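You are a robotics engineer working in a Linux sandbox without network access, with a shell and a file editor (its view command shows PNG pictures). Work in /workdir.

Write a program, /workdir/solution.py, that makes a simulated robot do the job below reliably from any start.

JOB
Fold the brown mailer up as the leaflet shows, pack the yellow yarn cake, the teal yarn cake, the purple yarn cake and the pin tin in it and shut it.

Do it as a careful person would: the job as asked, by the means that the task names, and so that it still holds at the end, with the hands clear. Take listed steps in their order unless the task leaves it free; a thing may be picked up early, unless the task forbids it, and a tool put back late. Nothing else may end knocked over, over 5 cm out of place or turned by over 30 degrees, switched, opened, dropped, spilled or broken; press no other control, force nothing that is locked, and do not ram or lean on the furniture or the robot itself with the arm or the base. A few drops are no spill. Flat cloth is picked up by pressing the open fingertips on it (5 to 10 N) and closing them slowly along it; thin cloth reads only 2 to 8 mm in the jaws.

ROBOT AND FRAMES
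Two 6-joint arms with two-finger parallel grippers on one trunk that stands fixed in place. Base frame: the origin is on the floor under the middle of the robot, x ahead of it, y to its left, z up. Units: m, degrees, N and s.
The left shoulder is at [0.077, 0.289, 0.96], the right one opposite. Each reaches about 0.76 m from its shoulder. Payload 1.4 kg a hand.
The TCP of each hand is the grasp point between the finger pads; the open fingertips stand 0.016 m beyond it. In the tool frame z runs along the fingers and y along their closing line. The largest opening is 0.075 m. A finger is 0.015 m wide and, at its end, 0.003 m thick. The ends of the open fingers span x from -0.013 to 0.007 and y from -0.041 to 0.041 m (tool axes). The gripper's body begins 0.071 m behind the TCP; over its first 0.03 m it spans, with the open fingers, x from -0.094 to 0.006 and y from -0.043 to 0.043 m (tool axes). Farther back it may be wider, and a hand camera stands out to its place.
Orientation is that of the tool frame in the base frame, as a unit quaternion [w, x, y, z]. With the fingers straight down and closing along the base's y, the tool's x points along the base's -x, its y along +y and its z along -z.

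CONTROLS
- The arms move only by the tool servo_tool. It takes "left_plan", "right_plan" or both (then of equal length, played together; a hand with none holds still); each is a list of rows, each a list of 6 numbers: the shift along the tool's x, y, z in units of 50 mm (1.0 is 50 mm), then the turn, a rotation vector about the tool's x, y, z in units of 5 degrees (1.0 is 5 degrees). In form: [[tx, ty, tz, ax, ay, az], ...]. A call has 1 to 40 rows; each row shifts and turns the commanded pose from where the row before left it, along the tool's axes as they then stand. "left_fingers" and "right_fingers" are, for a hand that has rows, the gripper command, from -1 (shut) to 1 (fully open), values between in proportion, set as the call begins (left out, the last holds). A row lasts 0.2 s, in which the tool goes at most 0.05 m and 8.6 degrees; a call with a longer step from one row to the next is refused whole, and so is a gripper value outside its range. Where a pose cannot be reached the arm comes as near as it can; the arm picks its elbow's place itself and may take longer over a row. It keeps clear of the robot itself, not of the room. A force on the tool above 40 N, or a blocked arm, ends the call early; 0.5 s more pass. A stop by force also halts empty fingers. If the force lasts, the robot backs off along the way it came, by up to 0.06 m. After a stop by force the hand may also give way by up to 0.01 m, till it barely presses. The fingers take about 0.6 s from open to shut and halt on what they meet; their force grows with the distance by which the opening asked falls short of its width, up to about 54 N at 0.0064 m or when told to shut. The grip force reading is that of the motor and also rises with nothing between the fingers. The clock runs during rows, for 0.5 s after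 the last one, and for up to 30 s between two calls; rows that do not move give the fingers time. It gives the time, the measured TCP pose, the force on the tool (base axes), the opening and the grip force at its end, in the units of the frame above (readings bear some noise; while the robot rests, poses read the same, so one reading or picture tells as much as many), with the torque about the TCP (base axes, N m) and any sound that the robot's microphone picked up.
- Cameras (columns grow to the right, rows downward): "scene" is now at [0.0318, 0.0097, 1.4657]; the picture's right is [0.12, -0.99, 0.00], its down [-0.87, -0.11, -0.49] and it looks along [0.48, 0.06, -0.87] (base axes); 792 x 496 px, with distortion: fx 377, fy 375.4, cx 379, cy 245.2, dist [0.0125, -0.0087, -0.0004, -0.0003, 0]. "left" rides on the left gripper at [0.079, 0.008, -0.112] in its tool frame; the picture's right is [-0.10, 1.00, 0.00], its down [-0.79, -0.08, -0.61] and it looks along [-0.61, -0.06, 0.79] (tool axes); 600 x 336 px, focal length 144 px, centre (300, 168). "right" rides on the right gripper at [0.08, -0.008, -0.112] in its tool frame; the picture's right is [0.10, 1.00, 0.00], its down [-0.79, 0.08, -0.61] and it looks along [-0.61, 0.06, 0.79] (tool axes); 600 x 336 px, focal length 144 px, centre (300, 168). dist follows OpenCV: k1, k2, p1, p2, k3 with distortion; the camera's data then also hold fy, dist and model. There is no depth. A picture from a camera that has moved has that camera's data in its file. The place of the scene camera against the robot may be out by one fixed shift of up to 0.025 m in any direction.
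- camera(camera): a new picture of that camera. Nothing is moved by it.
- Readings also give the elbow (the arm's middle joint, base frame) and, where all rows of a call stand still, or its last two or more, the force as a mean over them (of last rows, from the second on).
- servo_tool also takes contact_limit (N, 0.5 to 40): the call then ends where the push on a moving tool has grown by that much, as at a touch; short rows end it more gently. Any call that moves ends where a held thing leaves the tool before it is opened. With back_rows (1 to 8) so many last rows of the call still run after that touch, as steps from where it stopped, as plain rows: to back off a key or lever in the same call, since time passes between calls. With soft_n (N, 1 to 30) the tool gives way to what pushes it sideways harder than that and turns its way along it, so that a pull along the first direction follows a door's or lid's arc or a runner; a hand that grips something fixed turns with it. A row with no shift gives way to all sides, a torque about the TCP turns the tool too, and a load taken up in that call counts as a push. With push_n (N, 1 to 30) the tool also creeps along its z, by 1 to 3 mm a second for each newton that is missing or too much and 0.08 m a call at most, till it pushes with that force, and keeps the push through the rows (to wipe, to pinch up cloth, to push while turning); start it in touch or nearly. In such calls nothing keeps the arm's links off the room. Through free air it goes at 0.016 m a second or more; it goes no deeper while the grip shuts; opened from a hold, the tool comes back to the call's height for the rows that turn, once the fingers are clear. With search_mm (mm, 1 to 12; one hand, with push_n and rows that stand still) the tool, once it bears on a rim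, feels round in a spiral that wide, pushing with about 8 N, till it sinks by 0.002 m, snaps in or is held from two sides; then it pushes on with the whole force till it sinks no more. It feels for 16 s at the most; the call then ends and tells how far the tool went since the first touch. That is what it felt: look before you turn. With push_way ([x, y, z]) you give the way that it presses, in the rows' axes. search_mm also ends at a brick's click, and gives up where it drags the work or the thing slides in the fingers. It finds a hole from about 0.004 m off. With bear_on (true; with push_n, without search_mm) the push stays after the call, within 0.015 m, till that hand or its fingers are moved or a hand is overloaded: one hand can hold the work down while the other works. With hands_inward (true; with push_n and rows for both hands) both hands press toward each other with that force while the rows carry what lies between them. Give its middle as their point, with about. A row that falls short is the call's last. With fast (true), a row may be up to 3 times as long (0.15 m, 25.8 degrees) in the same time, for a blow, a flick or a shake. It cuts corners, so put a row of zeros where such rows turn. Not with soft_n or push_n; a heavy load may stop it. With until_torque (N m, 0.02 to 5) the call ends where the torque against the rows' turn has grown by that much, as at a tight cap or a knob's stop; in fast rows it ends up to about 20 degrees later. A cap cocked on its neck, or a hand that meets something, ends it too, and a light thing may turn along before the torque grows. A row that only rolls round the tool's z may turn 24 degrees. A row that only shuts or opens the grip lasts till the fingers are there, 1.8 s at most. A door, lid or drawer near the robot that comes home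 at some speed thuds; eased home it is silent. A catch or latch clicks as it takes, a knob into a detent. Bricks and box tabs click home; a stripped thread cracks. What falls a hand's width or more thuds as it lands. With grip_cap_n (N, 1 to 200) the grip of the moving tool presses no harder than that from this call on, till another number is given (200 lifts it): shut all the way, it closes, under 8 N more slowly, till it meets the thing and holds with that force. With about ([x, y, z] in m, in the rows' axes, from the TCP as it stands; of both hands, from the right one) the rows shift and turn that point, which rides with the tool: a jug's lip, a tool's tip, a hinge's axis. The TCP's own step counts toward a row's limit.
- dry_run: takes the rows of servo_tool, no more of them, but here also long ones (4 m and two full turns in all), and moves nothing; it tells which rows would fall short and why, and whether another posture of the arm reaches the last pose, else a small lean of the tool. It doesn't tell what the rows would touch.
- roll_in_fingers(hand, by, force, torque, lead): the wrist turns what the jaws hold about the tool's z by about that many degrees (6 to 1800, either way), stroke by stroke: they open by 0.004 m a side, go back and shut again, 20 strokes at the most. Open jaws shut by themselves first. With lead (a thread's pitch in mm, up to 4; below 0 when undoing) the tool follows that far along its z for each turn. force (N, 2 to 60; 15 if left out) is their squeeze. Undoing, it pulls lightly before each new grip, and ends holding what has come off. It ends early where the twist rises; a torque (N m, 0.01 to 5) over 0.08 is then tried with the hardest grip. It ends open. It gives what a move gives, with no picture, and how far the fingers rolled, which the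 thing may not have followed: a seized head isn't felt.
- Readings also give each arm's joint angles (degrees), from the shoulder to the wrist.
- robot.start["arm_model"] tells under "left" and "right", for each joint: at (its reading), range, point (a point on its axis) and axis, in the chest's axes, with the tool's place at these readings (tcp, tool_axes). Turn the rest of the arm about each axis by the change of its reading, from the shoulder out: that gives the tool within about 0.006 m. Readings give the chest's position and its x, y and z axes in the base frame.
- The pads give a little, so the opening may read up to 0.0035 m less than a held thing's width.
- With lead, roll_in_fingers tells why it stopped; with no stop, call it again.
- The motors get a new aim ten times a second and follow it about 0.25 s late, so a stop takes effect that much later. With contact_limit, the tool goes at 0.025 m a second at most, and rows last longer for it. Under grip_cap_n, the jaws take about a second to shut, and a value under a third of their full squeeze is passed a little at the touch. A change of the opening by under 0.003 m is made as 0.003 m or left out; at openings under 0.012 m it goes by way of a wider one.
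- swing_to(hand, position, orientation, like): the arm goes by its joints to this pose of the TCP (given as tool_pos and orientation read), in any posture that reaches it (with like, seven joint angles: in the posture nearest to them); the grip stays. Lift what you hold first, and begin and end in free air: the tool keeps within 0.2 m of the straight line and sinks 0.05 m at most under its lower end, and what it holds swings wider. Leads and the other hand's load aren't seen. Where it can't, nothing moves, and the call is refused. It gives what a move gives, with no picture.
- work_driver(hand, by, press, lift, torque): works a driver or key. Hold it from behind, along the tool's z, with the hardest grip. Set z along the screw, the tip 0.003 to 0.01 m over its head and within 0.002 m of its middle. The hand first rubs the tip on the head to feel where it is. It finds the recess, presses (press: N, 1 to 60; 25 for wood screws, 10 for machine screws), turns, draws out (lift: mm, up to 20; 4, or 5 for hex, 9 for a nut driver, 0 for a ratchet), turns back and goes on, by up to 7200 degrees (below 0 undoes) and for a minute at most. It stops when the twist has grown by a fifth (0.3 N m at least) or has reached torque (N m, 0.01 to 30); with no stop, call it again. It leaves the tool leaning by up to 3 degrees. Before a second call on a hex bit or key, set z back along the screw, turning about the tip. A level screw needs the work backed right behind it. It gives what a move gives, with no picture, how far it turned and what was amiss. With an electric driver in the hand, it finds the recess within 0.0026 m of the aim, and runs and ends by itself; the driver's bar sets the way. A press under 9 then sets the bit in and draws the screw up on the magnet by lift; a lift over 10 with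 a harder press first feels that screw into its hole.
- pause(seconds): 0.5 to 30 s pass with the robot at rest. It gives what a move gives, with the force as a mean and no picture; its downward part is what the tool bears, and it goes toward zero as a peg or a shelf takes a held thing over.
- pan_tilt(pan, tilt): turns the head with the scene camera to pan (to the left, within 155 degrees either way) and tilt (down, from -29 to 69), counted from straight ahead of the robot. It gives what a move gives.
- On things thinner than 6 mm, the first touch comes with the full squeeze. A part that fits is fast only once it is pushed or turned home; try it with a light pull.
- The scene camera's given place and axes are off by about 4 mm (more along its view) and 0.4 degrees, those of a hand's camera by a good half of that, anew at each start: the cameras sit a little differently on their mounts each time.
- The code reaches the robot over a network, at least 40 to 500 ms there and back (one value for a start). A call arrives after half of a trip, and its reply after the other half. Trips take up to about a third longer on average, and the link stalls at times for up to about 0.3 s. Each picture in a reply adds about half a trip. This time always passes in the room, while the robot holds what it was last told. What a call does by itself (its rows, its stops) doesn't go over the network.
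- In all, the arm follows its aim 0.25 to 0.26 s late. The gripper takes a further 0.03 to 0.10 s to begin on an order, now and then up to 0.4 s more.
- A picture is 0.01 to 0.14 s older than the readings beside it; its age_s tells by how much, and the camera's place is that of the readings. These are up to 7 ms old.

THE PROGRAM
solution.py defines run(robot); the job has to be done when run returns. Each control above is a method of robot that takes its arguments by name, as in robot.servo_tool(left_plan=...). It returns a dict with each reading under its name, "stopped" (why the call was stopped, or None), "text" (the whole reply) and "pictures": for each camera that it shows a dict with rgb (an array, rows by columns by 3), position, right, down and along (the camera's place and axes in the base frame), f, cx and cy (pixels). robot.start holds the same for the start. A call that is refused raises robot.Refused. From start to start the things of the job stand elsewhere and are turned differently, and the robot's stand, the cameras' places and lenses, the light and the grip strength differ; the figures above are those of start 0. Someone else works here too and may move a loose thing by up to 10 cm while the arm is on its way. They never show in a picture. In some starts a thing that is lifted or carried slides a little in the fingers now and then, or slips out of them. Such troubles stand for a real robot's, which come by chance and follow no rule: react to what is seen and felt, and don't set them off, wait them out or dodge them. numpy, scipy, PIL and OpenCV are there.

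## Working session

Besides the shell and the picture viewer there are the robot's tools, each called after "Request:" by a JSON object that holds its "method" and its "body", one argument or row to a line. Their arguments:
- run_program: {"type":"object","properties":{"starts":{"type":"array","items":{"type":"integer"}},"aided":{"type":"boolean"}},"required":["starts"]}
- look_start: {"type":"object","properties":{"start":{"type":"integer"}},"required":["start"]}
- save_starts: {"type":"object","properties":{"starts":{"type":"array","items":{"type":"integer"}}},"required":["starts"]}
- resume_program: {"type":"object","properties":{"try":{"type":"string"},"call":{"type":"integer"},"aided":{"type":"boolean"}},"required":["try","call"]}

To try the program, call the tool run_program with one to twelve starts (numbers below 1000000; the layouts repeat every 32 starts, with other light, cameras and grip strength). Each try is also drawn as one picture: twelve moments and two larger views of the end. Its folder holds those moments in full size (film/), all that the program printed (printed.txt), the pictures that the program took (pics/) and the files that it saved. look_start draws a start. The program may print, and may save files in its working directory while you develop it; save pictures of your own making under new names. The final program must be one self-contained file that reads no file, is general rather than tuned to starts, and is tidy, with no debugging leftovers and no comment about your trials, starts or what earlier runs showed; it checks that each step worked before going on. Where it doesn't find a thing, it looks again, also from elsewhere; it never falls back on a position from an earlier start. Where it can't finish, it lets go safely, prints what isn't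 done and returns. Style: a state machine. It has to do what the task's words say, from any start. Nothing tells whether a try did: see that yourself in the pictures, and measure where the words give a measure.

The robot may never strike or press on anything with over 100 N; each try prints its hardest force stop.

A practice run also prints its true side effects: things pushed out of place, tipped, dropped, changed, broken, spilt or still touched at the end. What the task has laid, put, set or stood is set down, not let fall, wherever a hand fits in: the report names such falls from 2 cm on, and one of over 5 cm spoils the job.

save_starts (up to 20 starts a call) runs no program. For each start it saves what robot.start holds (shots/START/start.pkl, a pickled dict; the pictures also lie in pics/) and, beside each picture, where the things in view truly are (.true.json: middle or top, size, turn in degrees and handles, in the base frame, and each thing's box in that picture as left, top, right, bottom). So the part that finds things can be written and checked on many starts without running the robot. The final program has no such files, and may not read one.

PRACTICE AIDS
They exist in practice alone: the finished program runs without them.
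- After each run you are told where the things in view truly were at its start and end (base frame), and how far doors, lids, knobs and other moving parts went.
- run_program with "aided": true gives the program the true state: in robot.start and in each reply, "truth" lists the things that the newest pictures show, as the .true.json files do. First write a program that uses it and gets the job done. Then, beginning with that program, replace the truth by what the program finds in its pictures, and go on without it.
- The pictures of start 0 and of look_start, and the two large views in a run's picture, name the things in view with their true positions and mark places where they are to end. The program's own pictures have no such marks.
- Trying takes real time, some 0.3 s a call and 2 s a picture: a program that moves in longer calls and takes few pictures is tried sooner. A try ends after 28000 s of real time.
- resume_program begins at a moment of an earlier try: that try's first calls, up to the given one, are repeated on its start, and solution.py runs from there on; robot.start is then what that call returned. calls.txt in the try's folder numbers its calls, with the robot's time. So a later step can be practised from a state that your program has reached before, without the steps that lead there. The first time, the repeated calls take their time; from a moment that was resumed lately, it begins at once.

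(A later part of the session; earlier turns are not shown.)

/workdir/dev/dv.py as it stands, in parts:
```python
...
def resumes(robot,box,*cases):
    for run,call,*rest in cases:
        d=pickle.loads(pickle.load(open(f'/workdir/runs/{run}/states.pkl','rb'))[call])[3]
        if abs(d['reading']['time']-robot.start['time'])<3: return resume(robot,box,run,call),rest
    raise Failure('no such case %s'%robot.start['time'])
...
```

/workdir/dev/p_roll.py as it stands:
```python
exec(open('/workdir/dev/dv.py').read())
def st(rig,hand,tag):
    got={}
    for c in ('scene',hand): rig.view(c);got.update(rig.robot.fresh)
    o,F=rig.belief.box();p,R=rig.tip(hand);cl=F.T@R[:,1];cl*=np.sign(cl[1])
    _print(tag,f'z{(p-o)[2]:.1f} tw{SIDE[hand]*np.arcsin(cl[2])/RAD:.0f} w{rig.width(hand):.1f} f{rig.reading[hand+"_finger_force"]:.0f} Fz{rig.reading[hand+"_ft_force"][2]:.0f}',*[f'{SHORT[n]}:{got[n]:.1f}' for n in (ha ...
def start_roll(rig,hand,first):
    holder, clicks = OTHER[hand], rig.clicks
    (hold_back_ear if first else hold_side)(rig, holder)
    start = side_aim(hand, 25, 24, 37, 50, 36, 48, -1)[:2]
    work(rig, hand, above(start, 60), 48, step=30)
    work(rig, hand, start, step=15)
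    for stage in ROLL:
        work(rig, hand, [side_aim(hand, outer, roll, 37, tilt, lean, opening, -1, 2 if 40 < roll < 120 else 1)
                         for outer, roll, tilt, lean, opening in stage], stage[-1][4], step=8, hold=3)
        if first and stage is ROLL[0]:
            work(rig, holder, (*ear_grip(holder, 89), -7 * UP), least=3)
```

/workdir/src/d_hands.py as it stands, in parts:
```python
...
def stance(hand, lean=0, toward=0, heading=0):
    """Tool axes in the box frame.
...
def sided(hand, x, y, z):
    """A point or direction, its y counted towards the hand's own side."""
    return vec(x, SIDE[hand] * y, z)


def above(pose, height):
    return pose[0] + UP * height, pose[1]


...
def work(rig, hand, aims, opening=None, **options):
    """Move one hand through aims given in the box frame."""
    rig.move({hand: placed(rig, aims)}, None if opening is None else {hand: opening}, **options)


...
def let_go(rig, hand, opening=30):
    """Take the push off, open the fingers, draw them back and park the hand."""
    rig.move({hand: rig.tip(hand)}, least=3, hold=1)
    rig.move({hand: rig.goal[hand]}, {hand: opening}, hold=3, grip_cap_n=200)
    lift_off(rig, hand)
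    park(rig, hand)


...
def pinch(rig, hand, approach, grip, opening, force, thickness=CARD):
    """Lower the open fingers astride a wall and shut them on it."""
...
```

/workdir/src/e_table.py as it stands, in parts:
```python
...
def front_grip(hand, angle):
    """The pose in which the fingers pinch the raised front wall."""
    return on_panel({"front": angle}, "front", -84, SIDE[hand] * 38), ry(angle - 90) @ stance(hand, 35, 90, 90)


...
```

```bash
cd /workdir; for s in 149 159 137; do echo == $s; sed -n '/raise the front wall/,/roll the left wall/p' runs/134_start$s/log.txt | cut -c1-170 | head -48; done
```

```text
== 149
[225] t455 >> raise the front wall
  [247] box[392. -20.   0.] e[-0.9 -2.  -0.3] Lfe:-6/-3 Rfe:-6/-2 front:?/71
  [248] box[392. -20.   0.] e[-0.8 -2.1 -0.3]
[248] t505 >> fold the right ears in
  [256] box[393. -21.   0.] e[-0.6 -1.3 -0.2] front:87/86 back:73/71 Lfe:-6/-5
  [274] box[399. -25.   0.] e[-2.1 -1.5  0.2] Lo:1/5 Lfe:-6/-3 Rfe:91/90 Rbe:82/83 front:?/74 back:?/67 Lbe:?/-4 Lw:?/-4
  [275] box[399. -25.   0.] e[-2.1 -1.5  0.2]
[275] t576 >> fold the left ears in
  [283] box[399. -25.   0.] e[-1.7 -2.1  0. ] front:87/87 back:69/66 Ri:18/18
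  [301] box[400. -25.   0.] e[-0.8 -1.1  0.4] Lfe:92/90 front:?/76 Lbe:?/85
  [302] box[400. -25.   0.] e[-0.7 -1.1  0.4] Lo:0/2
[302] t647 >> raise the left wall
  [310] box[398. -25.   0.] e[-1.3 -1.4  0.5] front:87/87 Lbe:85/85 tuck:?/0
  [323] box[398. -24.   1.] e[-0.7 -2.2 -0.2] Lo:45/45 Li:22/21 front:?/76
  [324] box[398. -24.   1.] e[-0.8 -2.1 -0.2]
[324] t696 >> raise the right wall
  [330] box[399. -24.   1.] e[-1.7 -1.3  0.1] front:87/87
  [343] box[404. -28.   1.] e[-0.8 -1.5  0.2] Ro:49/50 Ri:19/20 front:?/76 Lw:?/-0
  [344] box[404. -28.   1.] e[-0.7 -1.8  0.2]
  [344] tow [403.3 -29.8   1.2] [390. -20.   0.]
  [355] box[391. -18.   0.] e[-2.1 -1.4 -0.2] Lw:?/-4
[355] t769 >> roll the right wall over
  [363] box[391. -19.   0.] e[-1.7 -2.2  0.7] front:76/76 back:80/78 tuck:0/-3 Li:22/19 Lbe:89/90 Lw:0/0
  [392] box[381. -16.   2.] e[-1.7 -2.2  0.1] Lo:42/44 Ro:52/53 Rr:35/34 Ri:73/70 Rfe:88/90 Rw:8/10 back:?/74 Lbe:?/83
Could not roll the right wall over: the tabs of the right wall did not click into the floor
  [393] box[381. -16.   2.] e[-1.8 -2.2  0.1]
  [393] tow [379.2 -18.2   2.1] [390. -20.   0.]
  [404] box[391. -16.   0.] e[-4.3 -2.4  0.2] Lo:42/47 Lr:1/-4 Rr:35/30 Ri:73/67 back:?/71 lid:?/6 tuck:?/-0
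[404] t880 >> roll the right wall over
  [410] box[393. -17.   2.] e[-2.2 -2.  -0.4] back:86/81 Lo:42/44 Lr:1/-1 Lbe:89/90
  [439] box[401. -79. -25.] e[-0.8 -1.7  0.4] front:68/76 back:76/73 lid:-1/3 Ro:38/37 Rr:32/33 Ri:67/68 Rfe:73/90 Lbe:?/85
Could not roll the right wall over: the tabs of the right wall did not click into the floor
  [440] box[401. -79. -25.] e[-0.8 -1.6  0.3]
  [440] tow [400.2 -80.6 -24.7] [390. -20.   0.]
  [455] box[393. -20.   0.] e[-2.1 -2.5 -0.1] Lo:40/43
[455] t994 >> roll the right wall over
  [463] box[395. -23.   1.] e[-2.1 -2.6  0.5] front:76/76 back:82/79 Lbe:89/90
  [492] box[404. -83. -25.] e[-2.2 -0.7 -0.4] front:69/76 back:76/72 Ro:38/43 Rr:30/14 Ri:65/36 Lbe:?/85
Could not roll the right wall over: the tabs of the right wall did not click into the floor
  [493] box[404. -83. -25.] e[-2.3 -0.9 -0.3] Ro:38/40 Ri:65/38
  [493] tow [401.7 -83.9 -25.3] [390. -20.   0.]
  [508] box[393. -21.   0.] e[-2.2 -1.2 -0.3] Ro:38/47 Rr:30/16
[508] t1110 >> roll the right wall over
  [516] box[395. -20.   1.] e[-2.1 -1.9  0.1] front:75/76 back:83/79 Lbe:89/90
  [545] box[395. -75. -14.] e[ 0.2 -1.8 -0.2] front:68/76 Ro:40/39 Rr:33/37 Ri:71/68 Rbe:75/84 back:?/73 Lo:?/39 Lbe:?/85
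Could not roll the right wall over: the tabs of the right wall did not click into the floor
Not done: roll the right wall over; roll the left wall over; pack the first thing; pack the second thing; pack the third thing; pack the fourth thing; fold the left wing;
== 159
[226] t445 >> raise the front wall
  [248] box[402. -22.   0.] e[-7.1  2.3 -0. ] Lfe:-7/-2 Rfe:-7/-1 front:?/73
  [249] box[402. -22.   0.] e[-7.2  2.2 -0. ] back:?/72
[249] t493 >> fold the right ears in
  [257] box[402. -20.   0.] e[-6.7  1.6  0.4] front:86/87 back:76/73 Lfe:-7/-4
  [275] box[404. -23.   0.] e[-6.1  2.2  0. ] Rfe:91/90 Rbe:84/86 front:?/75 back:?/68 Lbe:?/-3
  [276] box[404. -23.   0.] e[-6.   2.   0.1] Lo:1/5
[276] t563 >> fold the left ears in
  [282] box[407. -23.   0.] e[-5.7  2.5 -0.2] front:86/86 back:71/68 Lfe:-7/-7 Rw:17/15
  [300] box[406. -23.   0.] e[-6.7  2.4  0.6] Lfe:91/90 front:?/76 Lbe:?/84
  [301] box[406. -23.   0.] e[-6.5  2.3  0.6]
[301] t632 >> raise the left wall
  [309] box[405. -22.   0.] e[-6.   2.   0.4] front:87/87 back:69/67 lid:-0/1 Rr:0/-0 Ri:14/20
  [322] box[405. -22.   1.] e[-6.8  1.7  0. ] Lo:45/46 Li:22/20 Rw:17/18 front:?/76
  [323] box[405. -22.   1.] e[-6.9  1.5  0.1] Lbe:?/82
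[323] t680 >> raise the right wall
  [329] box[406. -23.   1.] e[-5.6  1.4  0.6] front:86/87 Lbe:86/84
  [342] box[407. -25.   1.] e[-5.4  2.5  0.2] Ro:49/51 Ri:19/19 front:?/75
  [343] box[407. -25.   1.] e[-5.4  2.7  0.1]
  [343] tow [401.6 -22.3   1.1] [390. -20.   0.]
  [355] box[396. -23.   0.] e[-6.   2.8 -0.2]
[355] t753 >> roll the right wall over
  [360] box[394. -24.   1.] e[-6.6  2.4  1. ] front:75/76 back:80/77 Lbe:88/90
  [389] box[377. -17.   1.] e[-5.9  2.5  0.3] Lo:42/42 Ro:52/52 Rr:40/37 Ri:73/70 Rfe:88/90 Rw:7/9 lid:?/4 Lbe:?/85
Could not roll the right wall over: the tabs of the right wall did not click into the floor
  [390] box[377. -17.   1.] e[-6.   2.4  0.3]
  [390] tow [371.  -14.6   1.3] [390. -20.   0.]
  [399] box[395. -23.   0.] e[-7.4  2.2  0.3] Lo:42/45 back:?/72
[399] t857 >> roll the right wall over
  [405] box[398. -23.   2.] e[-7.2  1.2  0.4] front:73/76 back:83/79 Lbe:88/90 Rr:?/40
  [434] box[360. -82.  -5.] e[-4.4  2.2  0.2] front:77/76 Ro:42/42 Rr:35/37 Ri:70/70 Rfe:81/90 Rbe:79/86 back:?/75 Lo:?/42 Lbe:?/84
Could not roll the right wall over: the tabs of the right wall did not click into the floor
  [435] box[360. -82.  -5.] e[-4.4  2.3  0.2]
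  [435] tow [355.6 -79.7  -4.8] [390. -20.   0.]
  [450] box[397. -21.   0.] e[-6.   1.3  0.3] Rw:7/11 back:?/72
[450] t970 >> roll the right wall over
  [455] box[399. -20.   0.] e[-7.8  1.   1.1] back:83/78 Lo:42/45 Lr:1/-3 Lbe:90/90 Rr:?/34
  [484] box[349. -74. -11.] e[-4.8  2.3 -0.2] front:85/76 Ro:37/37 Rr:37/39 Rbe:73/85 back:?/72 Lo:?/40 Lbe:?/80
Could not roll the right wall over: the tabs of the right wall did not click into the floor
  [485] box[349. -74. -11.] e[-4.8  2.3 -0.2]
  [485] tow [344.2 -71.7 -11.2] [390. -20.   0.]
  [497] box[397. -22.   0.] e[-6.1  1.4  0.1] Lo:39/42 back:?/69
[497] t1078 >> roll the right wall over
  [503] box[404. -24.   3.] e[-7.6  1.6  0.6] front:74/75 back:83/78 Lbe:88/90 Ro:?/39 Rr:?/36
  [532] box[411. -76. -17.] e[-5.3  2.1  0. ] front:68/76 Ro:37/36 Rr:38/39 Rfe:73/90 Rbe:84/86 back:?/74 Lo:?/39 Lbe:?/85
Could not roll the right wall over: the tabs of the right wall did not click into the floor
Not done: roll the right wall over; roll the left wall over; pack the first thing; pack the second thing; pack the third thing; pack the fourth thing; fold the left wing;
== 137
[263] t544 >> raise the front wall
  [285] box[393. -20.   1.] e[-3.8  0.3  0.4] Lfe:-11/-6 Rfe:-11/-4 front:?/75 Lo:?/3
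  [286] box[393. -20.   1.] e[-3.9  0.2  0.5]
[286] t595 >> fold the right ears in
  [294] box[391. -22.   1.] e[-3.2  0.3  0.5] front:87/86 back:76/74 Lfe:-11/0 Rfe:-11/-7
  [312] box[391. -22.   1.] e[-2.7  0.2  0.3] Lfe:-11/-4 Rfe:91/90 Rbe:84/86 front:?/74 back:?/68 Lbe:?/-3
  [313] box[391. -22.   1.] e[-2.5  0.4  0.1]
[313] t667 >> fold the left ears in
  [320] box[395. -22.   1.] e[-4.5  1.  -0.9] front:86/87 back:70/68 Lfe:-11/-0 Ro:0/6 Rw:17/15
  [338] box[385. -33.   0.] e[-3.7  0.2  0.1] Lfe:10/90 Ro:0/2 front:?/76 back:?/75 Lbe:?/26
Could not fold the left ears in: the left back ear stands at 26 degrees only
  [339] box[385. -33.   0.] e[-3.8  0.   0.2] Rw:17/17
[339] t738 >> fold the left ears in
  [347] box[386. -33.   0.] e[-4.6  0.4 -0. ] front:86/87 back:76/73
  [365] box[386. -33.   0.] e[-3.7  0.6 -0.2] Lfe:91/90 front:?/74 back:?/68 Lbe:?/81
  [366] box[386. -33.   0.] e[-3.7  0.6 -0.1]
[366] t810 >> raise the left wall
  [373] box[390. -32.   0.] e[-3.6  1.  -0.5] front:86/87 back:70/68
  [386] box[390. -31.   0.] e[-2.8  0.5 -0.1] Lo:45/45 Li:22/21 front:?/76
  [387] box[390. -31.   0.] e[-2.8  0.6 -0.2]
[387] t859 >> raise the right wall
  [392] box[392. -33.   0.] e[-2.6  1.   0.3] front:86/87 Lbe:83/81
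  [405] box[396. -36.   0.] e[-5.5  0.6 -0.1] Ro:50/56 Rr:1/-3 Ri:22/17 front:?/77
  [406] box[396. -36.   0.] e[-5.5  0.5 -0. ]
[406] t906 >> roll the right wall over
  [413] box[397. -37.   0.] e[-4.2 -0.2  1.2] back:82/79 tuck:0/-3 Lbe:90/90 Ro:?/53 Rr:?/-1 Ri:?/20
   ![432] None ['heard: click, click']
  [437] box[384. -38.   1.] e[-4.5  0.5  0.3] Lo:43/45 Ro:90/90 Rr:78/35 Ri:102/65 Rbe:90/84 Rw:4/9 front:?/81 lid:?/7 tuck:?/-0 Lbe:?/81
  [438] box[384. -38.   1.] e[-4.8  0.7  0.3] Rr:78/90 Ri:102/90 Rbe:90/90 Rw:4/5 front:?/90 back:?/90 lid:?/-7 tuck:?/4
  [438] tow [379.2 -37.3   1.3] [403. -20.   0.]
  [449] box[406. -20.  -1.] e[-3.3  0.8  0.5] Lw:-1/-3
[449] t1004 >> roll the left wall over
```

```bash
cd /workdir; cat runs/135_start149/log.txt | cut -c1-170 | head -60; sed -n 1,60p src/a_base.py
```

```text
[359] l m[-1.6  1.7 -2. ] w29.7 front:76 back:69 [391. -18.   0.] 0
[365] l m[-1.8  1.9 -2.5] w29.7 front:76 back:69 [392. -16.   0.] 0
[368] l m[-1.8  2.1 -2.8] w29.7 front:76 back:80 [392. -17.   1.] 0
  [369] box[392. -17.   1.] e[-2.7 -2.2  0.4] front:76/76 back:80/78 lid:-0/3 tuck:0/-3 Lo:44/47 Li:22/18 Lfe:92/90 Lbe:89/90 Ro:?/52 Ri:?/18 Rfe:?/90 Rbe:?/84 Rw:?/16
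[373] r m[-0.6  0.7 -2. ] w47.9 Ro:49 Rr:1 Ri:19 back:81 [392. -17.   1.] 0
[376] r m[-2.  -1.7 -3.7] w47.9 Ro:91 Rr:51 Ri:45 Rfe:95 [391. -17.   1.] 0
[379] l m[-1.7 -0.9 -3.1] w47.9 Ro:90 Rr:53 Ri:45 Rfe:94 Rbe:90 Rw:1 [389. -17.   2.] 0
[382] r m[-5.4 -4.3 -7.4] w39.9 Ro:90 Rr:54 Ri:59 Rfe:94 Rbe:90 [389. -17.   2.] 0
[385] r m[-7.4 -5.2 -8.8] w31.1 Ro:90 Rr:56 Ri:76 Rfe:95 [389. -16.   2.] 0
[388] r m[-6.1 -9.8 -4. ] w22.0 Ro:90 Rr:49 Ri:100 Rfe:93 Rw:1 [388. -16.   1.] 0
[391] r m[-2.5 -4.3 -2.1] w9.5 Ro:91 Rr:52 Ri:124 Rfe:90 Rw:2 [388. -16.   1.] 0
[398] r m[-1.3 -5.4 -3.9] w16.1 Ro:90 Rr:59 Ri:121 Rfe:90 front:81 back:91 Rw:5 [388. -16.   1.] 0
[401] r m[ 3.4 12.1 -7.2] w16.1 Ro:90 Rr:59 Ri:120 Rfe:90 front:81 back:91 Rw:6 [380. -35.   1.] 0
[404] r m[-1.1  9.6 -8.4] w10.9 Ro:90 Rr:59 Ri:120 Rfe:90 front:81 back:91 Rw:6 [384. -28.   1.] 0
[407] r m[ 0.6  3.8 -0.3] w21.7 Ro:90 Rr:48 Ri:109 Rfe:90 front:81 back:80 Rw:8 [384. -27.   1.] 0
[410] r m[ 3.6 -0.4  2.4] w9.1 Ro:91 Rr:56 Ri:123 Rfe:90 front:81 back:80 Rw:8 [382. -20.   1.] 0
[413] r m[ 4.  -1.5  0.3] w18.9 Ro:90 Rr:59 Ri:120 Rfe:90 front:82 back:81 Rw:8 [383. -19.   2.] 0
[416] r m[ 4.7  8.5 -2.9] w18.2 Ro:90 Rr:60 Ri:120 Rfe:90 front:82 back:81 Rw:8 [379. -30.   2.] 0
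[419] r m[ 1.4  4.2 -1.8] w11.9 Ro:90 Rr:60 Ri:120 Rfe:90 front:82 back:81 Rw:8 [381. -20.   2.] 0
[422] r m[3.  0.1 1.4] w21.7 Ro:89 Rr:49 Ri:110 Rfe:89 front:82 back:81 Rw:8 [380. -23.   2.] 0
[425] r m[ 4.2 -0.8  3.5] w9.1 Ro:91 Rr:56 Ri:123 Rfe:90 front:82 back:81 Rw:8 [380. -19.   3.] 0
[428] r m[ 6.6 -1.1  5.3] w20.6 Ro:90 Rr:65 Ri:114 Rfe:90 front:82 back:82 Rw:8 [380. -19.   3.] 0
[431] r m[7.  7.7 1.7] w20.6 Ro:90 Rr:60 Ri:119 Rfe:90 front:82 back:82 Rw:8 [376. -27.   3.] 0
[434] r m[4.4 2.6 2.7] w12.3 Ro:90 Rr:60 Ri:119 Rfe:90 front:82 back:82 Rw:8 [378. -19.   3.] 0
[437] r m[ 0.1  1.  -1.6] w33.9 Ro:87 Rr:47 Ri:95 Rfe:89 front:82 back:81 Rw:8 [380. -27.   4.] 0
  [440] box[377. -12.   2.] e[-1.  -2.6 -0. ] Lo:42/43 Ro:52/53 Rr:36/36 Ri:73/69 Rfe:88/90 Rw:8/12 back:?/74 Lbe:?/85
FAILURE the tabs of the right wall did not click into the floor
END call 440
"""Fold the brown mailer as its leaflet shows, pack three yarn cakes and the pin tin, shut it.

Lengths are in millimetres and angles in degrees unless a name says otherwise.  The box frame
has its origin on the table under the middle of the mailer's floor, x towards the lid, y to the left.
"""
import itertools
import re

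import cv2
import numpy as np
from scipy.spatial.transform import Rotation

HANDS = ("left", "right")
SIDE = {"left": 1, "right": -1}
OTHER = {"left": "right", "right": "left"}
RAD = np.pi / 180
UP = np.array([0.0, 0.0, 1.0])
DOWN = np.diag([-1.0, 1.0, -1.0])


class Failure(Exception):
    """A step did not work and could not be made good."""


# ---------------------------------------------------------------- geometry

def vec(*values):
    return np.array(values, float)


def unit(v):
    return np.asarray(v, float) / np.linalg.norm(v)


def turn(rotvec):
    """Rotation matrix of a rotation vector in degrees."""
    return cv2.Rodrigues(np.asarray(rotvec, float) * RAD)[0]


def rotvec(matrix):
    return Rotation.from_matrix(matrix).as_rotvec() / RAD


def rx(angle):
    return turn((angle, 0, 0))


def ry(angle):
    return turn((0, angle, 0))


def rz(angle):
    return turn((0, 0, angle))


def wrap(angle):
    return (angle + 180) % 360 - 180


def blend(a, b, share):
```

```bash
cd /workdir; cat >> dev/p_roll.py <<'E'
def tw(hand, twist, down, torque, D=22, lean=38, x=0):
    sine, cosine, thick = np.sin(twist * RAD), np.cos(twist * RAD), 9.8
    axes = rx(SIDE[hand] * twist) @ stance(hand, lean)
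    depth = (D + thick * sine) / cosine
    opening = thick * cosine + depth * sine
    place = sided(hand, x, 99.7 - thick, 57.6 - depth) + sided(hand, 0, cosine, sine) * opening / 2
    return place, axes, vec(0, 0, -down, SIDE[hand] * torque, 0, 0)
E
cat > solution.py <<'E'
exec(open('/workdir/dev/p_roll.py').read())
@dev
def run(robot,box):
    rig,r=resumes(robot,box,('134_start149',355,0),('134_start159',355,0))
    hand='right';D=35
    start_roll(rig,hand,True)
    work(rig, hand, tw(hand, 5, 2, 0), 22, least=4, hold=3, grip_cap_n=200);st(rig,hand,'open')
    for grip in range(2):
        work(rig, hand, tw(hand, 2, 2, 0,D), 17, least=4, hold=3, grip_cap_n=200);st(rig,hand,'deep')
        work(rig, hand, tw(hand, 2, 6, 400,D), 0, hold=8);st(rig,hand,'pinch')
        if not grip: let_go(rig, 'left')
        for twist, torque in ((6,1500),(10,2000),(15,2300),(21,2500),(27,2600)):
            work(rig, hand, tw(hand, twist, 13, torque,D), least=3, hold=1);st(rig,hand,twist)
        work(rig, hand, tw(hand, 20, 6, 600,D), 0, least=4, hold=3, grip_cap_n=15);st(rig,hand,'relax')
        work(rig, hand, tw(hand, 6, 2, 0,D), 0, least=4, hold=1);st(rig,hand,'back')
E
```

```text
(no output)
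```

Request:
{"method": "resume_program", "body": {
  "try": "134_start149",
  "call": 355,
  "aided": true
}}

```text
start 149: the program ran to its end; ended at 846 s after 75 calls; force stops 0; side effects: yarn box right side is still touched; yarn box right inner is still touched; picture: runs/137_start149/film.png
truly, at the start (base frame, m): brown mailer middle [0.438, -0.264, 0.721], turned -15.0 degrees; yellow yarn cake middle [0.37, -0.434, 0.734], turned 167.0 degrees; brown mailer inside top [0.439, -0.26, 0.723], turned -15.0 degrees; teal yarn cake middle [0.576, -0.459, 0.734], turned 64.0 degrees; purple yarn cake middle [0.356, 0.023, 0.734], turned -97.0 degrees; pin tin middle [0.33, 0.092, 0.73], turned -118.0 degrees; brown mailer left front ear middle [0.303, -0.309, 0.721], turned to -0.0 degrees (shut 90.0, open 0.0); brown mailer front wall middle [0.417, -0.342, 0.721], turned to 0.0 degrees (shut 90.0, open 0.0); brown mailer left lid wing middle [0.378, -0.081, 0.721], turned to 0.0 degrees (shut 90.0, open 0.0); brown mailer left outer wall middle [0.318, -0.231, 0.721], turned to -0.0 degrees (shut 90.0, open 0.0); brown mailer left wall top middle [0.289, -0.224, 0.721], turned to -0.0 degrees (shut 90.0, open 0.0); brown mailer left back ear middle [0.345, -0.157, 0.721], turned to 0.0 degrees (shut 90.0, open 0.0); brown mailer left inner wall middle [0.261, -0.216, 0.721], turned to -0.0 degrees (shut 90.0, open 0.0); brown mailer lid middle [0.48, -0.11, 0.721], turned to -0.0 degrees (shut 90.0, open 0.0); brown mailer tuck flap middle [0.5, -0.038, 0.721], turned to -0.0 degrees (shut 90.0, open 0.0); brown mailer right front ear middle [0.532, -0.372, 0.721], turned to -0.0 degrees (shut 90.0, open 0.0)
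truly, at the end (base frame, m): brown mailer middle [0.376, -0.018, 0.723], turned -87.0 degrees; yellow yarn cake middle [0.37, -0.434, 0.734], turned 167.0 degrees; brown mailer inside top [0.38, -0.018, 0.724], turned -87.0 degrees; teal yarn cake middle [0.576, -0.459, 0.734], turned 64.0 degrees; purple yarn cake middle [0.398, 0.351, 0.734], turned -97.0 degrees; pin tin middle [0.323, 0.349, 0.73], turned -118.0 degrees; brown mailer right inner wall middle [0.381, -0.11, 0.754], turned to 117.4 degrees (shut 90.0, open 0.0); brown mailer right outer wall middle [0.381, -0.116, 0.751], turned to 90.5 degrees (shut 90.0, open 0.0); brown mailer right wall top middle [0.381, -0.112, 0.779], turned to 62.2 degrees (shut 90.0, open 0.0); brown mailer right front ear middle [0.347, -0.114, 0.752], turned to 90.0 degrees (shut 90.0, open 0.0); brown mailer right lid wing middle [0.449, -0.119, 0.83], turned to 7.6 degrees (shut 90.0, open 0.0); brown mailer front wall middle [0.319, -0.021, 0.749], turned to 82.3 degrees (shut 90.0, open 0.0); brown mailer back wall middle [0.434, -0.015, 0.749], turned to 81.8 degrees (shut 90.0, open 0.0); brown mailer lid middle [0.446, -0.013, 0.827], turned to -0.7 degrees (shut 90.0, open 0.0); brown mailer left front ear middle [0.338, 0.075, 0.75], turned to 91.4 degrees (shut 90.0, open 0.0); brown mailer left back ear middle [0.406, 0.081, 0.75], turned to 84.9 degrees (shut 90.0, open 0.0)
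truly, parts that move: brown mailer left front ear turns from 90 (shut) to 0 (open) degrees: -0 at the start, -17.6 to 157.1 on the way, 91.4 at the end; brown mailer front wall turns from 90 (shut) to 0 (open) degrees: 0 at the start, 0 to 142.6 on the way, 82.3 at the end; brown mailer left lid wing turns from 90 (shut) to 0 (open) degrees: 0 at the start, 0 to 0 on the way, 0 at the end; brown mailer left outer wall turns from 90 (shut) to 0 (open) degrees: -0 at the start, -0.1 to 83.6 on the way, 44.4 at the end; brown mailer left wall top turns from 90 (shut) to 0 (open) degrees: -0 at the start, -0.2 to 6.3 on the way, 1.3 at the end; brown mailer left back ear turns from 90 (shut) to 0 (open) degrees: 0 at the start, -1.1 to 146.1 on the way, 84.9 at the end; brown mailer left inner wall turns from 90 (shut) to 0 (open) degrees: -0 at the start, -0.2 to 44.5 on the way, 21.6 at the end; brown mailer lid turns from 90 (shut) to 0 (open) degrees: -0 at the start, -4.2 to 5 on the way, -0.7 at the end
open z39.1 tw3 w22.0 f6 Fz2 Ro:90.5 Rr:47.9 Ri:100.7 c 0
deep z36.5 tw1 w17.8 f12 Fz15 Ro:90.5 Rr:45.8 Ri:110.1 c 0
pinch z33.5 tw1 w8.4 f51 Fz13 Ro:90.6 Rr:54.5 Ri:123.7 c 0
6 z30.8 tw5 w9.5 f56 Fz19 Ro:90.5 Rr:59.6 Ri:119.9 front:80.7 c 0
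10 z30.3 tw10 w10.9 f55 Fz16 Ro:90.5 Rr:63.3 Ri:116.4 front:81.0 c 0
15 z30.8 tw16 w12.9 f55 Fz15 Ro:90.5 Rr:64.5 Ri:115.3 front:81.3 c 0
21 z29.8 tw22 w15.0 f55 Fz15 Ro:90.5 Rr:64.7 Ri:115.1 front:81.5 c 0
27 z30.3 tw29 w17.1 f55 Fz15 Ro:90.5 Rr:64.6 Ri:115.2 front:81.5 c 0
relax z33.6 tw24 w17.5 f15 Fz10 Ro:90.5 Rr:60.5 Ri:119.0 front:81.6 c 0
back z30.8 tw6 w10.9 f9 Fz4 Ro:90.5 Rr:60.4 Ri:119.1 front:81.6 c 0
deep z23.0 tw2 w17.1 f1 Fz0 Ro:89.8 Rr:53.8 Ri:114.6 front:81.6 c 0
pinch z20.7 tw1 w8.4 f55 Fz6 Ro:90.5 Rr:57.4 Ri:121.9 front:81.6 c 0
6 z18.1 tw4 w9.5 f55 Fz11 Ro:90.5 Rr:61.1 Ri:118.5 front:81.6 c 0
10 z20.2 tw8 w11.2 f54 Fz12 Ro:90.5 Rr:66.3 Ri:113.6 front:81.8 c 0
15 z19.9 tw13 w14.0 f55 Fz12 Ro:90.5 Rr:69.8 Ri:110.4 front:82.0 c 0
21 z18.9 tw20 w18.2 f55 Fz13 Ro:90.5 Rr:72.2 Ri:108.0 front:82.2 c 0
27 z18.1 tw26 w22.4 f55 Fz15 Ro:90.5 Rr:74.1 Ri:106.3 front:82.3 c 0
relax z19.6 tw23 w22.4 f12 Fz6 Ro:90.5 Rr:64.9 Ri:114.8 front:82.4 c 0
back z20.8 tw5 w9.8 f13 Fz-0 Ro:90.5 Rr:62.2 Ri:117.4 front:82.3 c 0
END call 430
```

```bash
cd /workdir; grep -l "click" runs/*/printed.txt runs/*/log.txt 2>/dev/null | tr '\n' ' '; echo; sed -n '/^CARD/,/^def panel_frames/p' src/a_base.py | head -70
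```

```text
runs/072_start12/printed.txt runs/074_start12/printed.txt runs/075_start12/printed.txt runs/095_start12/printed.txt runs/122_start159/printed.txt runs/134_start149/printed.txt runs/134_start159/printed.txt runs/135_start149/printed.txt runs/092_start12/log.txt runs/095_start12/log.txt runs/096_start12/log.txt runs/110_start66/log.txt runs/112_start109/log.txt runs/112_start111/log.txt runs/112_start96/log.txt runs/122_start128/log.txt runs/122_start132/log.txt runs/122_start159/log.txt runs/134_start136/log.txt runs/134_start137/log.txt runs/134_start149/log.txt runs/134_start159/log.txt runs/135_start149/log.txt 
CARD = 3.0


def build_panels():
    """Each panel of the flat blank: its parent, its crease (point and axis) and its outline."""
    def whole(half):
        return half + [(x, -y) for x, y in half[::-1]]

    table = {
        "floor": (None, (0, 0), (0, 1), whole([(-54, 98.2), (54, 98.2)])),
        "front": ("floor", (-54, 0), (0, 1),
                  whole([(-97.5, 2), (-100, 7.5), (-106.5, 10.5), (-106.5, 95), (-54, 95)])),
        "back": ("floor", (54, 0), (0, -1), whole([(54, 95), (107, 95)])),
        "lid": ("back", (107, 0), (0, -1), whole([(107, 87.2), (211.5, 87.2)])),
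        "tuck": ("lid", (211.5, 0), (0, -1), whole([(211.5, 82), (238, 82), (248, 79.3), (255.3, 72), (258, 62)])),
    }
    ear = [(57, 95), (57, 140), (61, 144), (90, 144), (102.5, 122), (105, 95)]
    tabbed = [(51.5, 158.1), (48.5, 208.5), (38, 208.5), (37, 212), (19, 212), (18, 208.5)]
    wing = [(109, 87.2), (111, 97), (120, 109), (135, 122), (155, 131), (191, 131), (205, 87.2)]
    for hand, s in SIDE.items():
        for name, parent, crease, outline in (
                ("outer", "floor", 98.2, [(-54, 98.2), (-54, 151.3), (54, 151.3), (54, 98.2)]),
                ("rim", hand + " outer", 151.3, [(-51.5, 151.3), (-51.5, 158.1), (51.5, 158.1), (51.5, 151.3)]),
                ("inner", hand + " rim", 158.1, tabbed + [(-x, y) for x, y in tabbed[::-1]]),
                ("front ear", "front", 95, [(-x, y) for x, y in ear]),
                ("back ear", "back", 95, ear),
                ("wing", "lid", 87.2, wing)):
            table[f"{hand} {name}"] = (parent, (0, s * crease), (s, 0), [(x, s * y) for x, y in outline])
    return {name: (parent, vec(*point, CARD / 2), vec(*axis, 0), vec(*outline))
            for name, (parent, point, axis, outline) in table.items()}


PANELS = build_panels()
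CREASES = [name for name in PANELS if name != "floor"]


def panel_frames(angles):
```

```bash
cd /workdir; for f in runs/072_start12/printed.txt runs/074_start12/printed.txt runs/075_start12/printed.txt runs/092_start12/log.txt runs/095_start12/log.txt runs/096_start12/log.txt; do echo == $f; grep -B2 -A2 click $f | cut -c1-200 | head -16; done; for f in runs/110_start66 runs/112* runs/122* runs/134_start136 runs/134_start137; do echo == $f; grep -A1 "heard: click" $f/log.txt | cut -c1-130 | head -6; done
```

```text
== runs/072_start12/printed.txt
12 r[ -4.2 -96.1  27.9] d[-4.  1. -7.] L[-6.9 -5.2 -0.8] w11.2 | [ 2.  2. -2.][389]  box[398. -16.   2.] z3 t1 front:85 back:90 Lfe:91 Ro:90 Rr:66 Ri:113 Rfe:90 Rw:10
16 r[ -4.3 -96.4  28.4] d[-4.  1. -6.] L[-7.3 -5.7 -0.4] w12.9 | [ 2.  2. -2.][391]  box[398. -16.   2.] z3 t1 front:86 back:90 Lfe:90 Ro:90 Rr:74 Ri:106 Rfe:90 Rw:10
   ![392] None ['heard: click, click']
20 r[ -3.4 -96.9  28.3] d[-3.  2. -5.] L[-8.2 -5.8  0.6] w15.0 | [ 2.  2. -1.][393]  box[398. -16.   3.] z3 t1 front:86 back:90 Lfe:90 Ro:90 Rr:83 Ri:98 Rfe:90 Rw:10
25 r[ -2.4 -97.8  27.8] d[-2.  2. -5.] L[-8.9 -5.5  2.2] w17.5 | [ 3.  2. -1.][395]  box[398. -15.   3.] z3 t1 front:86 back:91 Lfe:90 Ro:90 Rr:85 Ri:95 Rfe:90 Rw:10
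== runs/074_start12/printed.txt
   ![0] None ['heard: click, click']
[397] open box[399. -23.   4.] z1 t0 front:86 back:85 Lfe:90 Ro:85 Rr:54 Ri:87 Rfe:89 Rw:10
hold r[ -1.2 -94.3  32.1] d[-1.  1. -2.] L[-0.5 -0.3 -7.4] w8.4 | [402]  box[400. -22.   4.] z2 t0 front:85 back:84 Lfe:90 Ro:90 Rr:66 Ri:114 Rfe:90 Rw:10
--
10 l[ 0.7 95.5 28.2] d[ 1. -1. -7.] L[-6.4  4.4 -1.1] w10.9 | [422]  box[404. -24.   5.] z2 t0 front:86 back:84 Lo:90 Lr:65 Li:115 Lfe:90 Lbe:90
17 l[ 1.3 95.9 29.9] d[ 1. -2. -4.] L[-6.6  5.6 -0.6] w13.6 | [424]  box[404. -24.   5.] z3 t1 front:86 back:84 Lo:90 Lr:78 Li:102 Lfe:90 Lbe:90
   ![425] None ['heard: click, click']
22 l[ 1.5 96.9 28.7] d[ 1. -2. -5.] L[-7.1  5.6  0.8] w15.7 | [426]  box[404. -24.   5.] z3 t1 front:86 back:84 Lo:90 Lr:85 Li:96 Lfe:90 Lbe:90
True
== runs/075_start12/printed.txt
   ![388] None ['heard: click, click']
twisted r[  0.1 -96.9  30.7] d[ 0.  4. -2.] L[-8.2 -5.1  1.7] w21.0 | [390]  box[399. -14.   4.] z5 t2 front:86 back:90 Lfe:90 Ro:90 Rr:86 Ri:95 Rfe:90 Rw:10
eased r[  9.  -93.9  45.8] d[ 9.  7. 14.] L[-5.9 -5.1  3.1] w21.0 | [392]  box[403. -11.   6.] z13 t6 front:86 back:90 Lfe:90 Ro:90 Rr:86 Ri:95 Rfe:90 Rw:10
--
[409]  box[401. -29.   4.] z2 t0 Lo:90 Lr:11 Li:140 Lfe:90 Lbe:90 Ro:90 Rr:83 Ri:98 Rfe:90 Rw:10
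crimp l[-0.5 97.1 29.1] d[-0.  1. -6.] L[-1.9  1.8 -3.4] w9.5 | [411]  box[401. -29.   4.] z2 t0 Lo:91 Lr:56 Li:123 Lfe:90 Lbe:90 Ro:90 Rr:83 Ri:98 Rfe:90 Rw:10
   ![416] None ['heard: click, click']
twisted l[-1.5 96.3 28.3] d[-2. -4. -4.] L[-5.   7.1 -1.8] w21.0 | [418]  box[402. -34.   5.] z3 t1 front:89 back:90 Lo:90 Lr:82 Li:98 Lfe:90 Lbe:90
eased l[ 3.5 95.9 43.8] d[ 4. -5. 12.] L[-4.2  6.9  1.9] w20.6 | [420]  box[403. -33.   3.] z10 t5 front:89 back:90 Lo:90 Lr:81 Li:100 Lfe:90 Lbe:90
== runs/092_start12/log.txt
[453] t1090 >> roll the right wall over
  [461] box[396. -30.   4.] e[-0.5 -0.3 -0.1] back:83/80 Lbe:89/90
   ![474] None ['heard: click, click']
  [481] box[388. -31.   5.] e[-0.3 -0.1 -0.2] Lo:32/37 Ro:90/99 Rr:90/90 Ri:89/90 Rfe:90/97 Rbe:90/96 Rw:7/14 back:?/87
  [482] box[388. -31.   5.] e[-0.4 -0.2 -0.2] Rw:7/11
== runs/095_start12/log.txt
[437] t1056 >> roll the right wall over
  [443] box[391. -24.   3.] e[ 0.2 -1.1 -0.7] back:80/78 Lbe:88/90
   ![456] None ['heard: click, click']
  [463] box[381. -23.   4.] e[ 0.3 -1.5 -0.5] Lo:44/46 Ro:90/99 Rr:78/89 Ri:100/90 Rfe:90/97 Rbe:90/95 Rw:10/13 front:?/80 back:?/89 Lbe:?/84
  [464] box[381. -23.   4.] e[ 0.3 -1.5 -0.5]
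--
   ![480] None ["right hand out of reach, approached as far as the arm can: row 1 (row 1: the arm would meet the robot's body; short by 0.035 m and 1.0 degrees)"]
  [492] box[391. -44.   9.] e[ 0.3 -0.7 -0.8] Lr:16/31 Li:12/68 Rfe:90/94 Lo:?/31 Lbe:?/90
Could not roll the left wall over: the tabs of the left wall did not click into the floor
  [493] box[391. -44.   9.] e[ 0.4 -1.2 -0.5]
  [493] tow [391.4 -45.2   8.5] [390. -20.   0.]
--
   ![519] None ["right hand out of reach, approached as far as the arm can: row 1 (row 1: the arm would meet the robot's body; short by 0.037 m and 2.0 degrees)"]
  [531] box[ 409. -128.    9.] e[-0.5 -1.1 -0. ] front:89/82 Lo:?/43 Li:?/64
Could not roll the left wall over: the tabs of the left wall did not click into the floor
  [532] box[ 409. -128.    9.] e[-0.5 -1.2 -0. ]
== runs/096_start12/log.txt
[478] t1154 >> roll the left wall over
  [486] box[397. -16.   1.] e[-0.2 -1.9 -0.4] front:88/89 back:90/88 Ro:90/88 Rfe:90/90 Rbe:90/90
   ![498] None ['heard: click, click']
  [505] box[389. -13.   0.] e[ 0.3 -1.3  0.2] Lo:90/89 Lr:89/86 Lfe:90/89 Ro:90/99 Rfe:90/96 Rbe:90/95 front:?/76 Li:?/90 Lbe:?/90
  [506] box[389. -13.   0.] e[ 0.3 -1.5  0.2] Lr:89/89 front:?/79
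== runs/110_start66
   ![346] None ['heard: click, click']
  [357] box[381. -20.   2.] e[12.6  0.8  0.7] Lr:1/-1 Ro:90/100 Rr:92/90 Ri:87/90 Rfe:89/100 Rbe:90/99 Rw:11/12 front:?/79 back:?/
--
   ![393] None ['heard: click, click']
  [404] box[389. -17.  -1.] e[13.5  0.4  0.4] Lr:92/87 Lfe:90/90 Lo:?/89 Li:?/90 Lbe:?/90
== runs/112_start100
== runs/112_start109
   ![435] None ['heard: click, click']
  [446] box[399. -28.   1.] e[-3.4  5.3  0.9] Lo:44/45 Ro:90/100 Rr:92/90 Ri:87/90 Rfe:89/99 Rbe:90/95 Rw:13/14 front:?/79 back:?/
--
   ![479] None ['heard: click, click']
  [490] box[407. -22.  -1.] e[-3.1  6.2  0.4] Lr:92/87 Lfe:90/90 Lo:?/89 Li:?/90 Lbe:?/90
== runs/112_start111
   ![379] None ['heard: click, click']
  [390] box[393. -24.   5.] e[-3.6  2.   0.1] Lo:44/44 Ro:90/99 Rr:92/90 Ri:87/90 Rfe:90/99 Rbe:90/98 Rw:7/9 back:?/89 Lbe:?/87
--
   ![420] None ['heard: click, click']
  [431] box[402. -23.  -1.] e[-2.7  1.6 -0.1] Lr:92/85 Lo:?/89 Li:?/90 Lbe:?/90
== runs/112_start96
   ![369] None ['heard: click, click']
  [380] box[392. -22.   4.] e[-8.9  4.5  0.4] Lo:43/48 Lr:1/-3 Li:21/18 Ro:90/90 Rr:89/35 Ri:90/65 Rfe:90/90 Rbe:90/86 Rw:4/6 fron
--
   ![408] None ['heard: click, click']
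  [419] box[405. -25.  -1.] e[-7.8  5.2  0. ] Lo:90/90 Lr:92/85 Lfe:90/90 Lw:0/-3 Li:?/90 Lbe:?/90
== runs/122_start128
   ![352] None ['heard: click, click']
  [363] box[395. -11.   4.] e[-8.2 -0.7  0. ] Lo:43/46 Ro:90/99 Rr:92/90 Ri:87/90 Rfe:90/99 Rbe:90/97 Rw:4/6 front:?/81 back:?/88 
--
   ![393] None ['heard: click, click']
  [404] box[409. -19.  -1.] e[-7.8 -0.5  0.8] Lo:90/89 Lr:92/88 Li:?/90 Lbe:?/90
== runs/122_start132
   ![351] None ['heard: click, click']
  [362] box[400. -23.   1.] e[-12.8   0.9   0.9] Lo:44/43 Ro:90/100 Rr:92/90 Ri:87/90 Rfe:89/100 Rbe:90/97 Rw:12/12 front:?/79 bac
--
   ![394] None ['heard: click, click']
  [405] box[413. -20.  -2.] e[-12.4   1.6   0.7] Lo:90/89 Lr:92/86 Li:?/90 Lbe:?/90
== runs/122_start149
== runs/122_start159
== runs/134_start136
   ![378] None ['heard: click, click']
  [389] box[397. -35.   5.] e[-6.2 -0.3  0.4] Lo:45/46 Lr:1/1 Ro:90/90 Rr:92/85 Ri:87/90 Rbe:90/90 Rw:10/11 front:?/93 back:?/89 L
--
   ![422] None ['heard: click, click']
  [433] box[407. -22.  -1.] e[-6.3 -0.5 -0.2] Lo:90/89 Lr:92/85 Lfe:90/90 Li:?/90 Lbe:?/90
== runs/134_start137
   ![432] None ['heard: click, click']
  [437] box[384. -38.   1.] e[-4.5  0.5  0.3] Lo:43/45 Ro:90/90 Rr:78/35 Ri:102/65 Rbe:90/84 Rw:4/9 front:?/81 lid:?/7 tuck:?/-0 L
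--
   ![468] None ['heard: click, click']
  [479] box[398. -21.  -3.] e[-2.8  0.2  0.7] Lo:90/89 Lr:92/88 lid:?/-2 Li:?/90 Lbe:?/90
```

```bash
cd /workdir; sed -i 's/for n in (hand+. outer.,hand+. rim.,hand+. inner.,.front.) if n in got\],.c.,rig.clicks)/for n in (hand+" outer",hand+" rim",hand+" inner","front","back") if n in got],"c",rig.clicks,rig.robot.box())/' dev/p_roll.py; grep -n "_print(tag" dev/p_roll.py | cut -c150-; cat > solution.py <<'E'
exec(open('/workdir/dev/p_roll.py').read())
@dev
def run(robot,box):
    rig,r=resumes(robot,box,('134_start149',355,0),('134_start159',355,0))
    hand='right';D=22
    start_roll(rig,hand,True)
    work(rig, hand, tw(hand, 5, 2, 0), 22, least=4, hold=3, grip_cap_n=200)
    work(rig, hand, tw(hand, 3, 6, 200), 0, hold=8, grip_cap_n=15);st(rig,hand,'pinch')
    let_go(rig,'left');st(rig,hand,'free')
    grip=front_grip('left',80)
    pinch(rig,'left',above(grip,55),grip,36,20);st(rig,hand,'fpinch')
    work(rig,'left',(*front_grip('left',92),vec(2,0,-6,0,350,0)),least=4,hold=3);st(rig,hand,'upright')
    work(rig, hand, tw(hand, 5, 6, 400), 0, hold=4, grip_cap_n=200);st(rig,hand,'squeeze')
    let_go(rig,'left');st(rig,hand,'free')
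    for grip in range(2):
        if grip:
            work(rig, hand, tw(hand, 5, 2, 0,D), 20, least=4, hold=3, grip_cap_n=200);st(rig,hand,'open')
            work(rig, hand, tw(hand, 5, 6, 400,D), 0, hold=8);st(rig,hand,'pinch')
        for twist, torque in TWISTS:
            work(rig, hand, tw(hand, twist, 12, torque,D), least=3, hold=1);st(rig,hand,twist)
        work(rig, hand, tw(hand, 26, 6, 600,D), 0, least=4, hold=3, grip_cap_n=15)
        work(rig, hand, tw(hand, 10, 2, 0,D), 0, least=4, hold=1);st(rig,hand,'back')
E
```

```text
ding[hand+"_ft_force"][2]:.0f}',*[f'{SHORT[n]}:{got[n]:.1f}' for n in (hand+" outer",hand+" rim",hand+" inner","front","back") if n in got],"c",rig.clicks,rig.robot.box())
```

Request:
{"method": "resume_program", "body": {
  "try": "134_start149",
  "call": 355,
  "aided": true
}}

```text
start 149: the program ran to its end; ended at 864 s after 80 calls; force stops 0; side effects: yarn box right side is still touched; yarn box right inner is still touched; picture: runs/138_start149/film.png
truly, at the start (base frame, m): brown mailer middle [0.438, -0.264, 0.721], turned -15.0 degrees; yellow yarn cake middle [0.37, -0.434, 0.734], turned 167.0 degrees; brown mailer inside top [0.439, -0.26, 0.723], turned -15.0 degrees; teal yarn cake middle [0.576, -0.459, 0.734], turned 64.0 degrees; purple yarn cake middle [0.356, 0.023, 0.734], turned -97.0 degrees; pin tin middle [0.33, 0.092, 0.73], turned -118.0 degrees; brown mailer left front ear middle [0.303, -0.309, 0.721], turned to -0.0 degrees (shut 90.0, open 0.0); brown mailer front wall middle [0.417, -0.342, 0.721], turned to 0.0 degrees (shut 90.0, open 0.0); brown mailer left lid wing middle [0.378, -0.081, 0.721], turned to 0.0 degrees (shut 90.0, open 0.0); brown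 mailer left outer wall middle [0.318, -0.231, 0.721], turned to -0.0 degrees (shut 90.0, open 0.0); brown mailer left wall top middle [0.289, -0.224, 0.721], turned to -0.0 degrees (shut 90.0, open 0.0); brown mailer left back ear middle [0.345, -0.157, 0.721], turned to 0.0 degrees (shut 90.0, open 0.0); brown mailer left inner wall middle [0.261, -0.216, 0.721], turned to -0.0 degrees (shut 90.0, open 0.0); brown mailer lid middle [0.48, -0.11, 0.721], turned to -0.0 degrees (shut 90.0, open 0.0); brown mailer tuck flap middle [0.5, -0.038, 0.721], turned to -0.0 degrees (shut 90.0, open 0.0); brown mailer right front ear middle [0.532, -0.372, 0.721], turned to -0.0 degrees (shut 90.0, open 0.0)
truly, at the end (base frame, m): brown mailer middle [0.379, -0.021, 0.722], turned -87.0 degrees; yellow yarn cake middle [0.37, -0.434, 0.734], turned 167.0 degrees; brown mailer inside top [0.383, -0.021, 0.723], turned -87.0 degrees; teal yarn cake middle [0.576, -0.459, 0.734], turned 64.0 degrees; purple yarn cake middle [0.398, 0.351, 0.734], turned -97.0 degrees; pin tin middle [0.323, 0.349, 0.73], turned -118.0 degrees; brown mailer right wall top middle [0.385, -0.116, 0.776], turned to 60.2 degrees (shut 90.0, open 0.0); brown mailer right inner wall middle [0.384, -0.113, 0.752], turned to 119.3 degrees (shut 90.0, open 0.0); brown mailer right outer wall middle [0.385, -0.119, 0.748], turned to 90.5 degrees (shut 90.0, open 0.0); brown mailer right front ear middle [0.351, -0.118, 0.75], turned to 90.0 degrees (shut 90.0, open 0.0); brown mailer right back ear middle [0.419, -0.114, 0.75], turned to 90.0 degrees (shut 90.0, open 0.0); brown mailer right lid wing middle [0.453, -0.123, 0.827], turned to 6.4 degrees (shut 90.0, open 0.0); brown mailer front wall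 middle [0.322, -0.025, 0.748], turned to 82.3 degrees (shut 90.0, open 0.0); brown mailer back wall middle [0.437, -0.018, 0.748], turned to 81.7 degrees (shut 90.0, open 0.0); brown mailer lid middle [0.449, -0.017, 0.826], turned to -0.8 degrees (shut 90.0, open 0.0); brown mailer tuck flap middle [0.461, -0.016, 0.9], turned to 0.1 degrees (shut 90.0, open 0.0)
truly, parts that move: brown mailer left front ear turns from 90 (shut) to 0 (open) degrees: -0 at the start, -0 to 91.5 on the way, 91.5 at the end; brown mailer front wall turns from 90 (shut) to 0 (open) degrees: 0 at the start, 0 to 82.4 on the way, 82.3 at the end; brown mailer left lid wing turns from 90 (shut) to 0 (open) degrees: 0 at the start, 0 to 0 on the way, 0 at the end; brown mailer left outer wall turns from 90 (shut) to 0 (open) degrees: -0 at the start, -0 to 44.5 on the way, 43.8 at the end; brown mailer left wall top turns from 90 (shut) to 0 (open) degrees: -0 at the start, -0 to 1.3 on the way, 1.3 at the end; brown mailer left back ear turns from 90 (shut) to 0 (open) degrees: 0 at the start, 0 to 90.6 on the way, 85 at the end; brown mailer left inner wall turns from 90 (shut) to 0 (open) degrees: -0 at the start, -0 to 21.6 on the way, 21.6 at the end; brown mailer lid turns from 90 (shut) to 0 (open) degrees: -0 at the start, -1 to -0 on the way, -0.8 at the end
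pinch z36.9 tw2 w18.2 f12 Fz6 Ro:90.4 Rr:45.7 Ri:109.8 c 0 [390. -18.   2.]
free z34.1 tw2 w10.5 f10 Fz6 Ro:90.5 Rr:53.9 Ri:121.6 front:80.1 back:80.2 c 0 [386. -19.   1.]
fpinch z33.6 tw2 w8.8 f25 Fz7 Ro:90.5 Rr:58.7 Ri:120.7 front:80.9 c 0 [386. -19.   1.]
upright z33.5 tw2 w8.8 f25 Fz6 Ro:90.5 Rr:58.8 Ri:120.6 front:81.3 c 0 [386. -20.   1.]
squeeze z34.4 tw4 w8.8 f55 Fz5 Ro:90.5 Rr:59.6 Ri:119.9 front:82.0 c 0 [386. -20.   1.]
free z34.6 tw4 w8.8 f55 Fz6 Ro:90.5 Rr:59.1 Ri:120.4 front:82.3 back:81.1 c 0 [386. -19.   1.]
10 z31.1 tw7 w10.1 f55 Fz8 Ro:90.5 Rr:62.5 Ri:117.2 front:82.3 back:81.2 c 0 [387. -19.   1.]
17 z31.5 tw15 w12.9 f55 Fz10 Ro:90.5 Rr:65.5 Ri:114.4 front:82.4 back:81.4 c 0 [387. -19.   1.]
24 z31.4 tw22 w15.4 f55 Fz12 Ro:90.5 Rr:65.7 Ri:114.2 front:82.4 back:81.6 c 0 [387. -19.   1.]
32 z33.0 tw31 w17.8 f56 Fz13 Ro:90.5 Rr:64.9 Ri:114.9 front:82.4 back:81.7 c 0 [387. -19.   1.]
back z37.6 tw11 w11.9 f11 Fz2 Ro:90.5 Rr:60.4 Ri:119.1 front:82.3 back:81.7 c 0 [382. -24.   2.]
open z34.5 tw5 w20.3 f1 Fz-0 Ro:89.1 Rr:51.8 Ri:108.9 front:82.3 back:80.8 c 0 [382. -26.   2.]
pinch z32.3 tw4 w9.1 f55 Fz6 Ro:90.5 Rr:57.1 Ri:122.2 front:82.3 back:80.9 c 0 [381. -21.   2.]
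10 z30.2 tw8 w10.5 f55 Fz9 Ro:90.5 Rr:62.7 Ri:116.9 front:82.4 back:81.1 c 0 [382. -22.   3.]
17 z30.4 tw16 w13.3 f55 Fz11 Ro:90.5 Rr:66.2 Ri:113.7 front:82.4 back:81.4 c 0 [382. -22.   3.]
24 z30.0 tw23 w16.1 f55 Fz12 Ro:90.5 Rr:66.0 Ri:113.9 front:82.4 back:81.6 c 0 [382. -22.   3.]
32 z30.4 tw31 w19.6 f55 Fz13 Ro:90.5 Rr:65.9 Ri:114.0 front:82.4 back:81.8 c 0 [382. -22.   3.]
back z31.6 tw10 w12.3 f10 Fz-0 Ro:90.5 Rr:60.2 Ri:119.3 front:82.3 back:81.7 c 0 [379. -22.   3.]
END call 435
```

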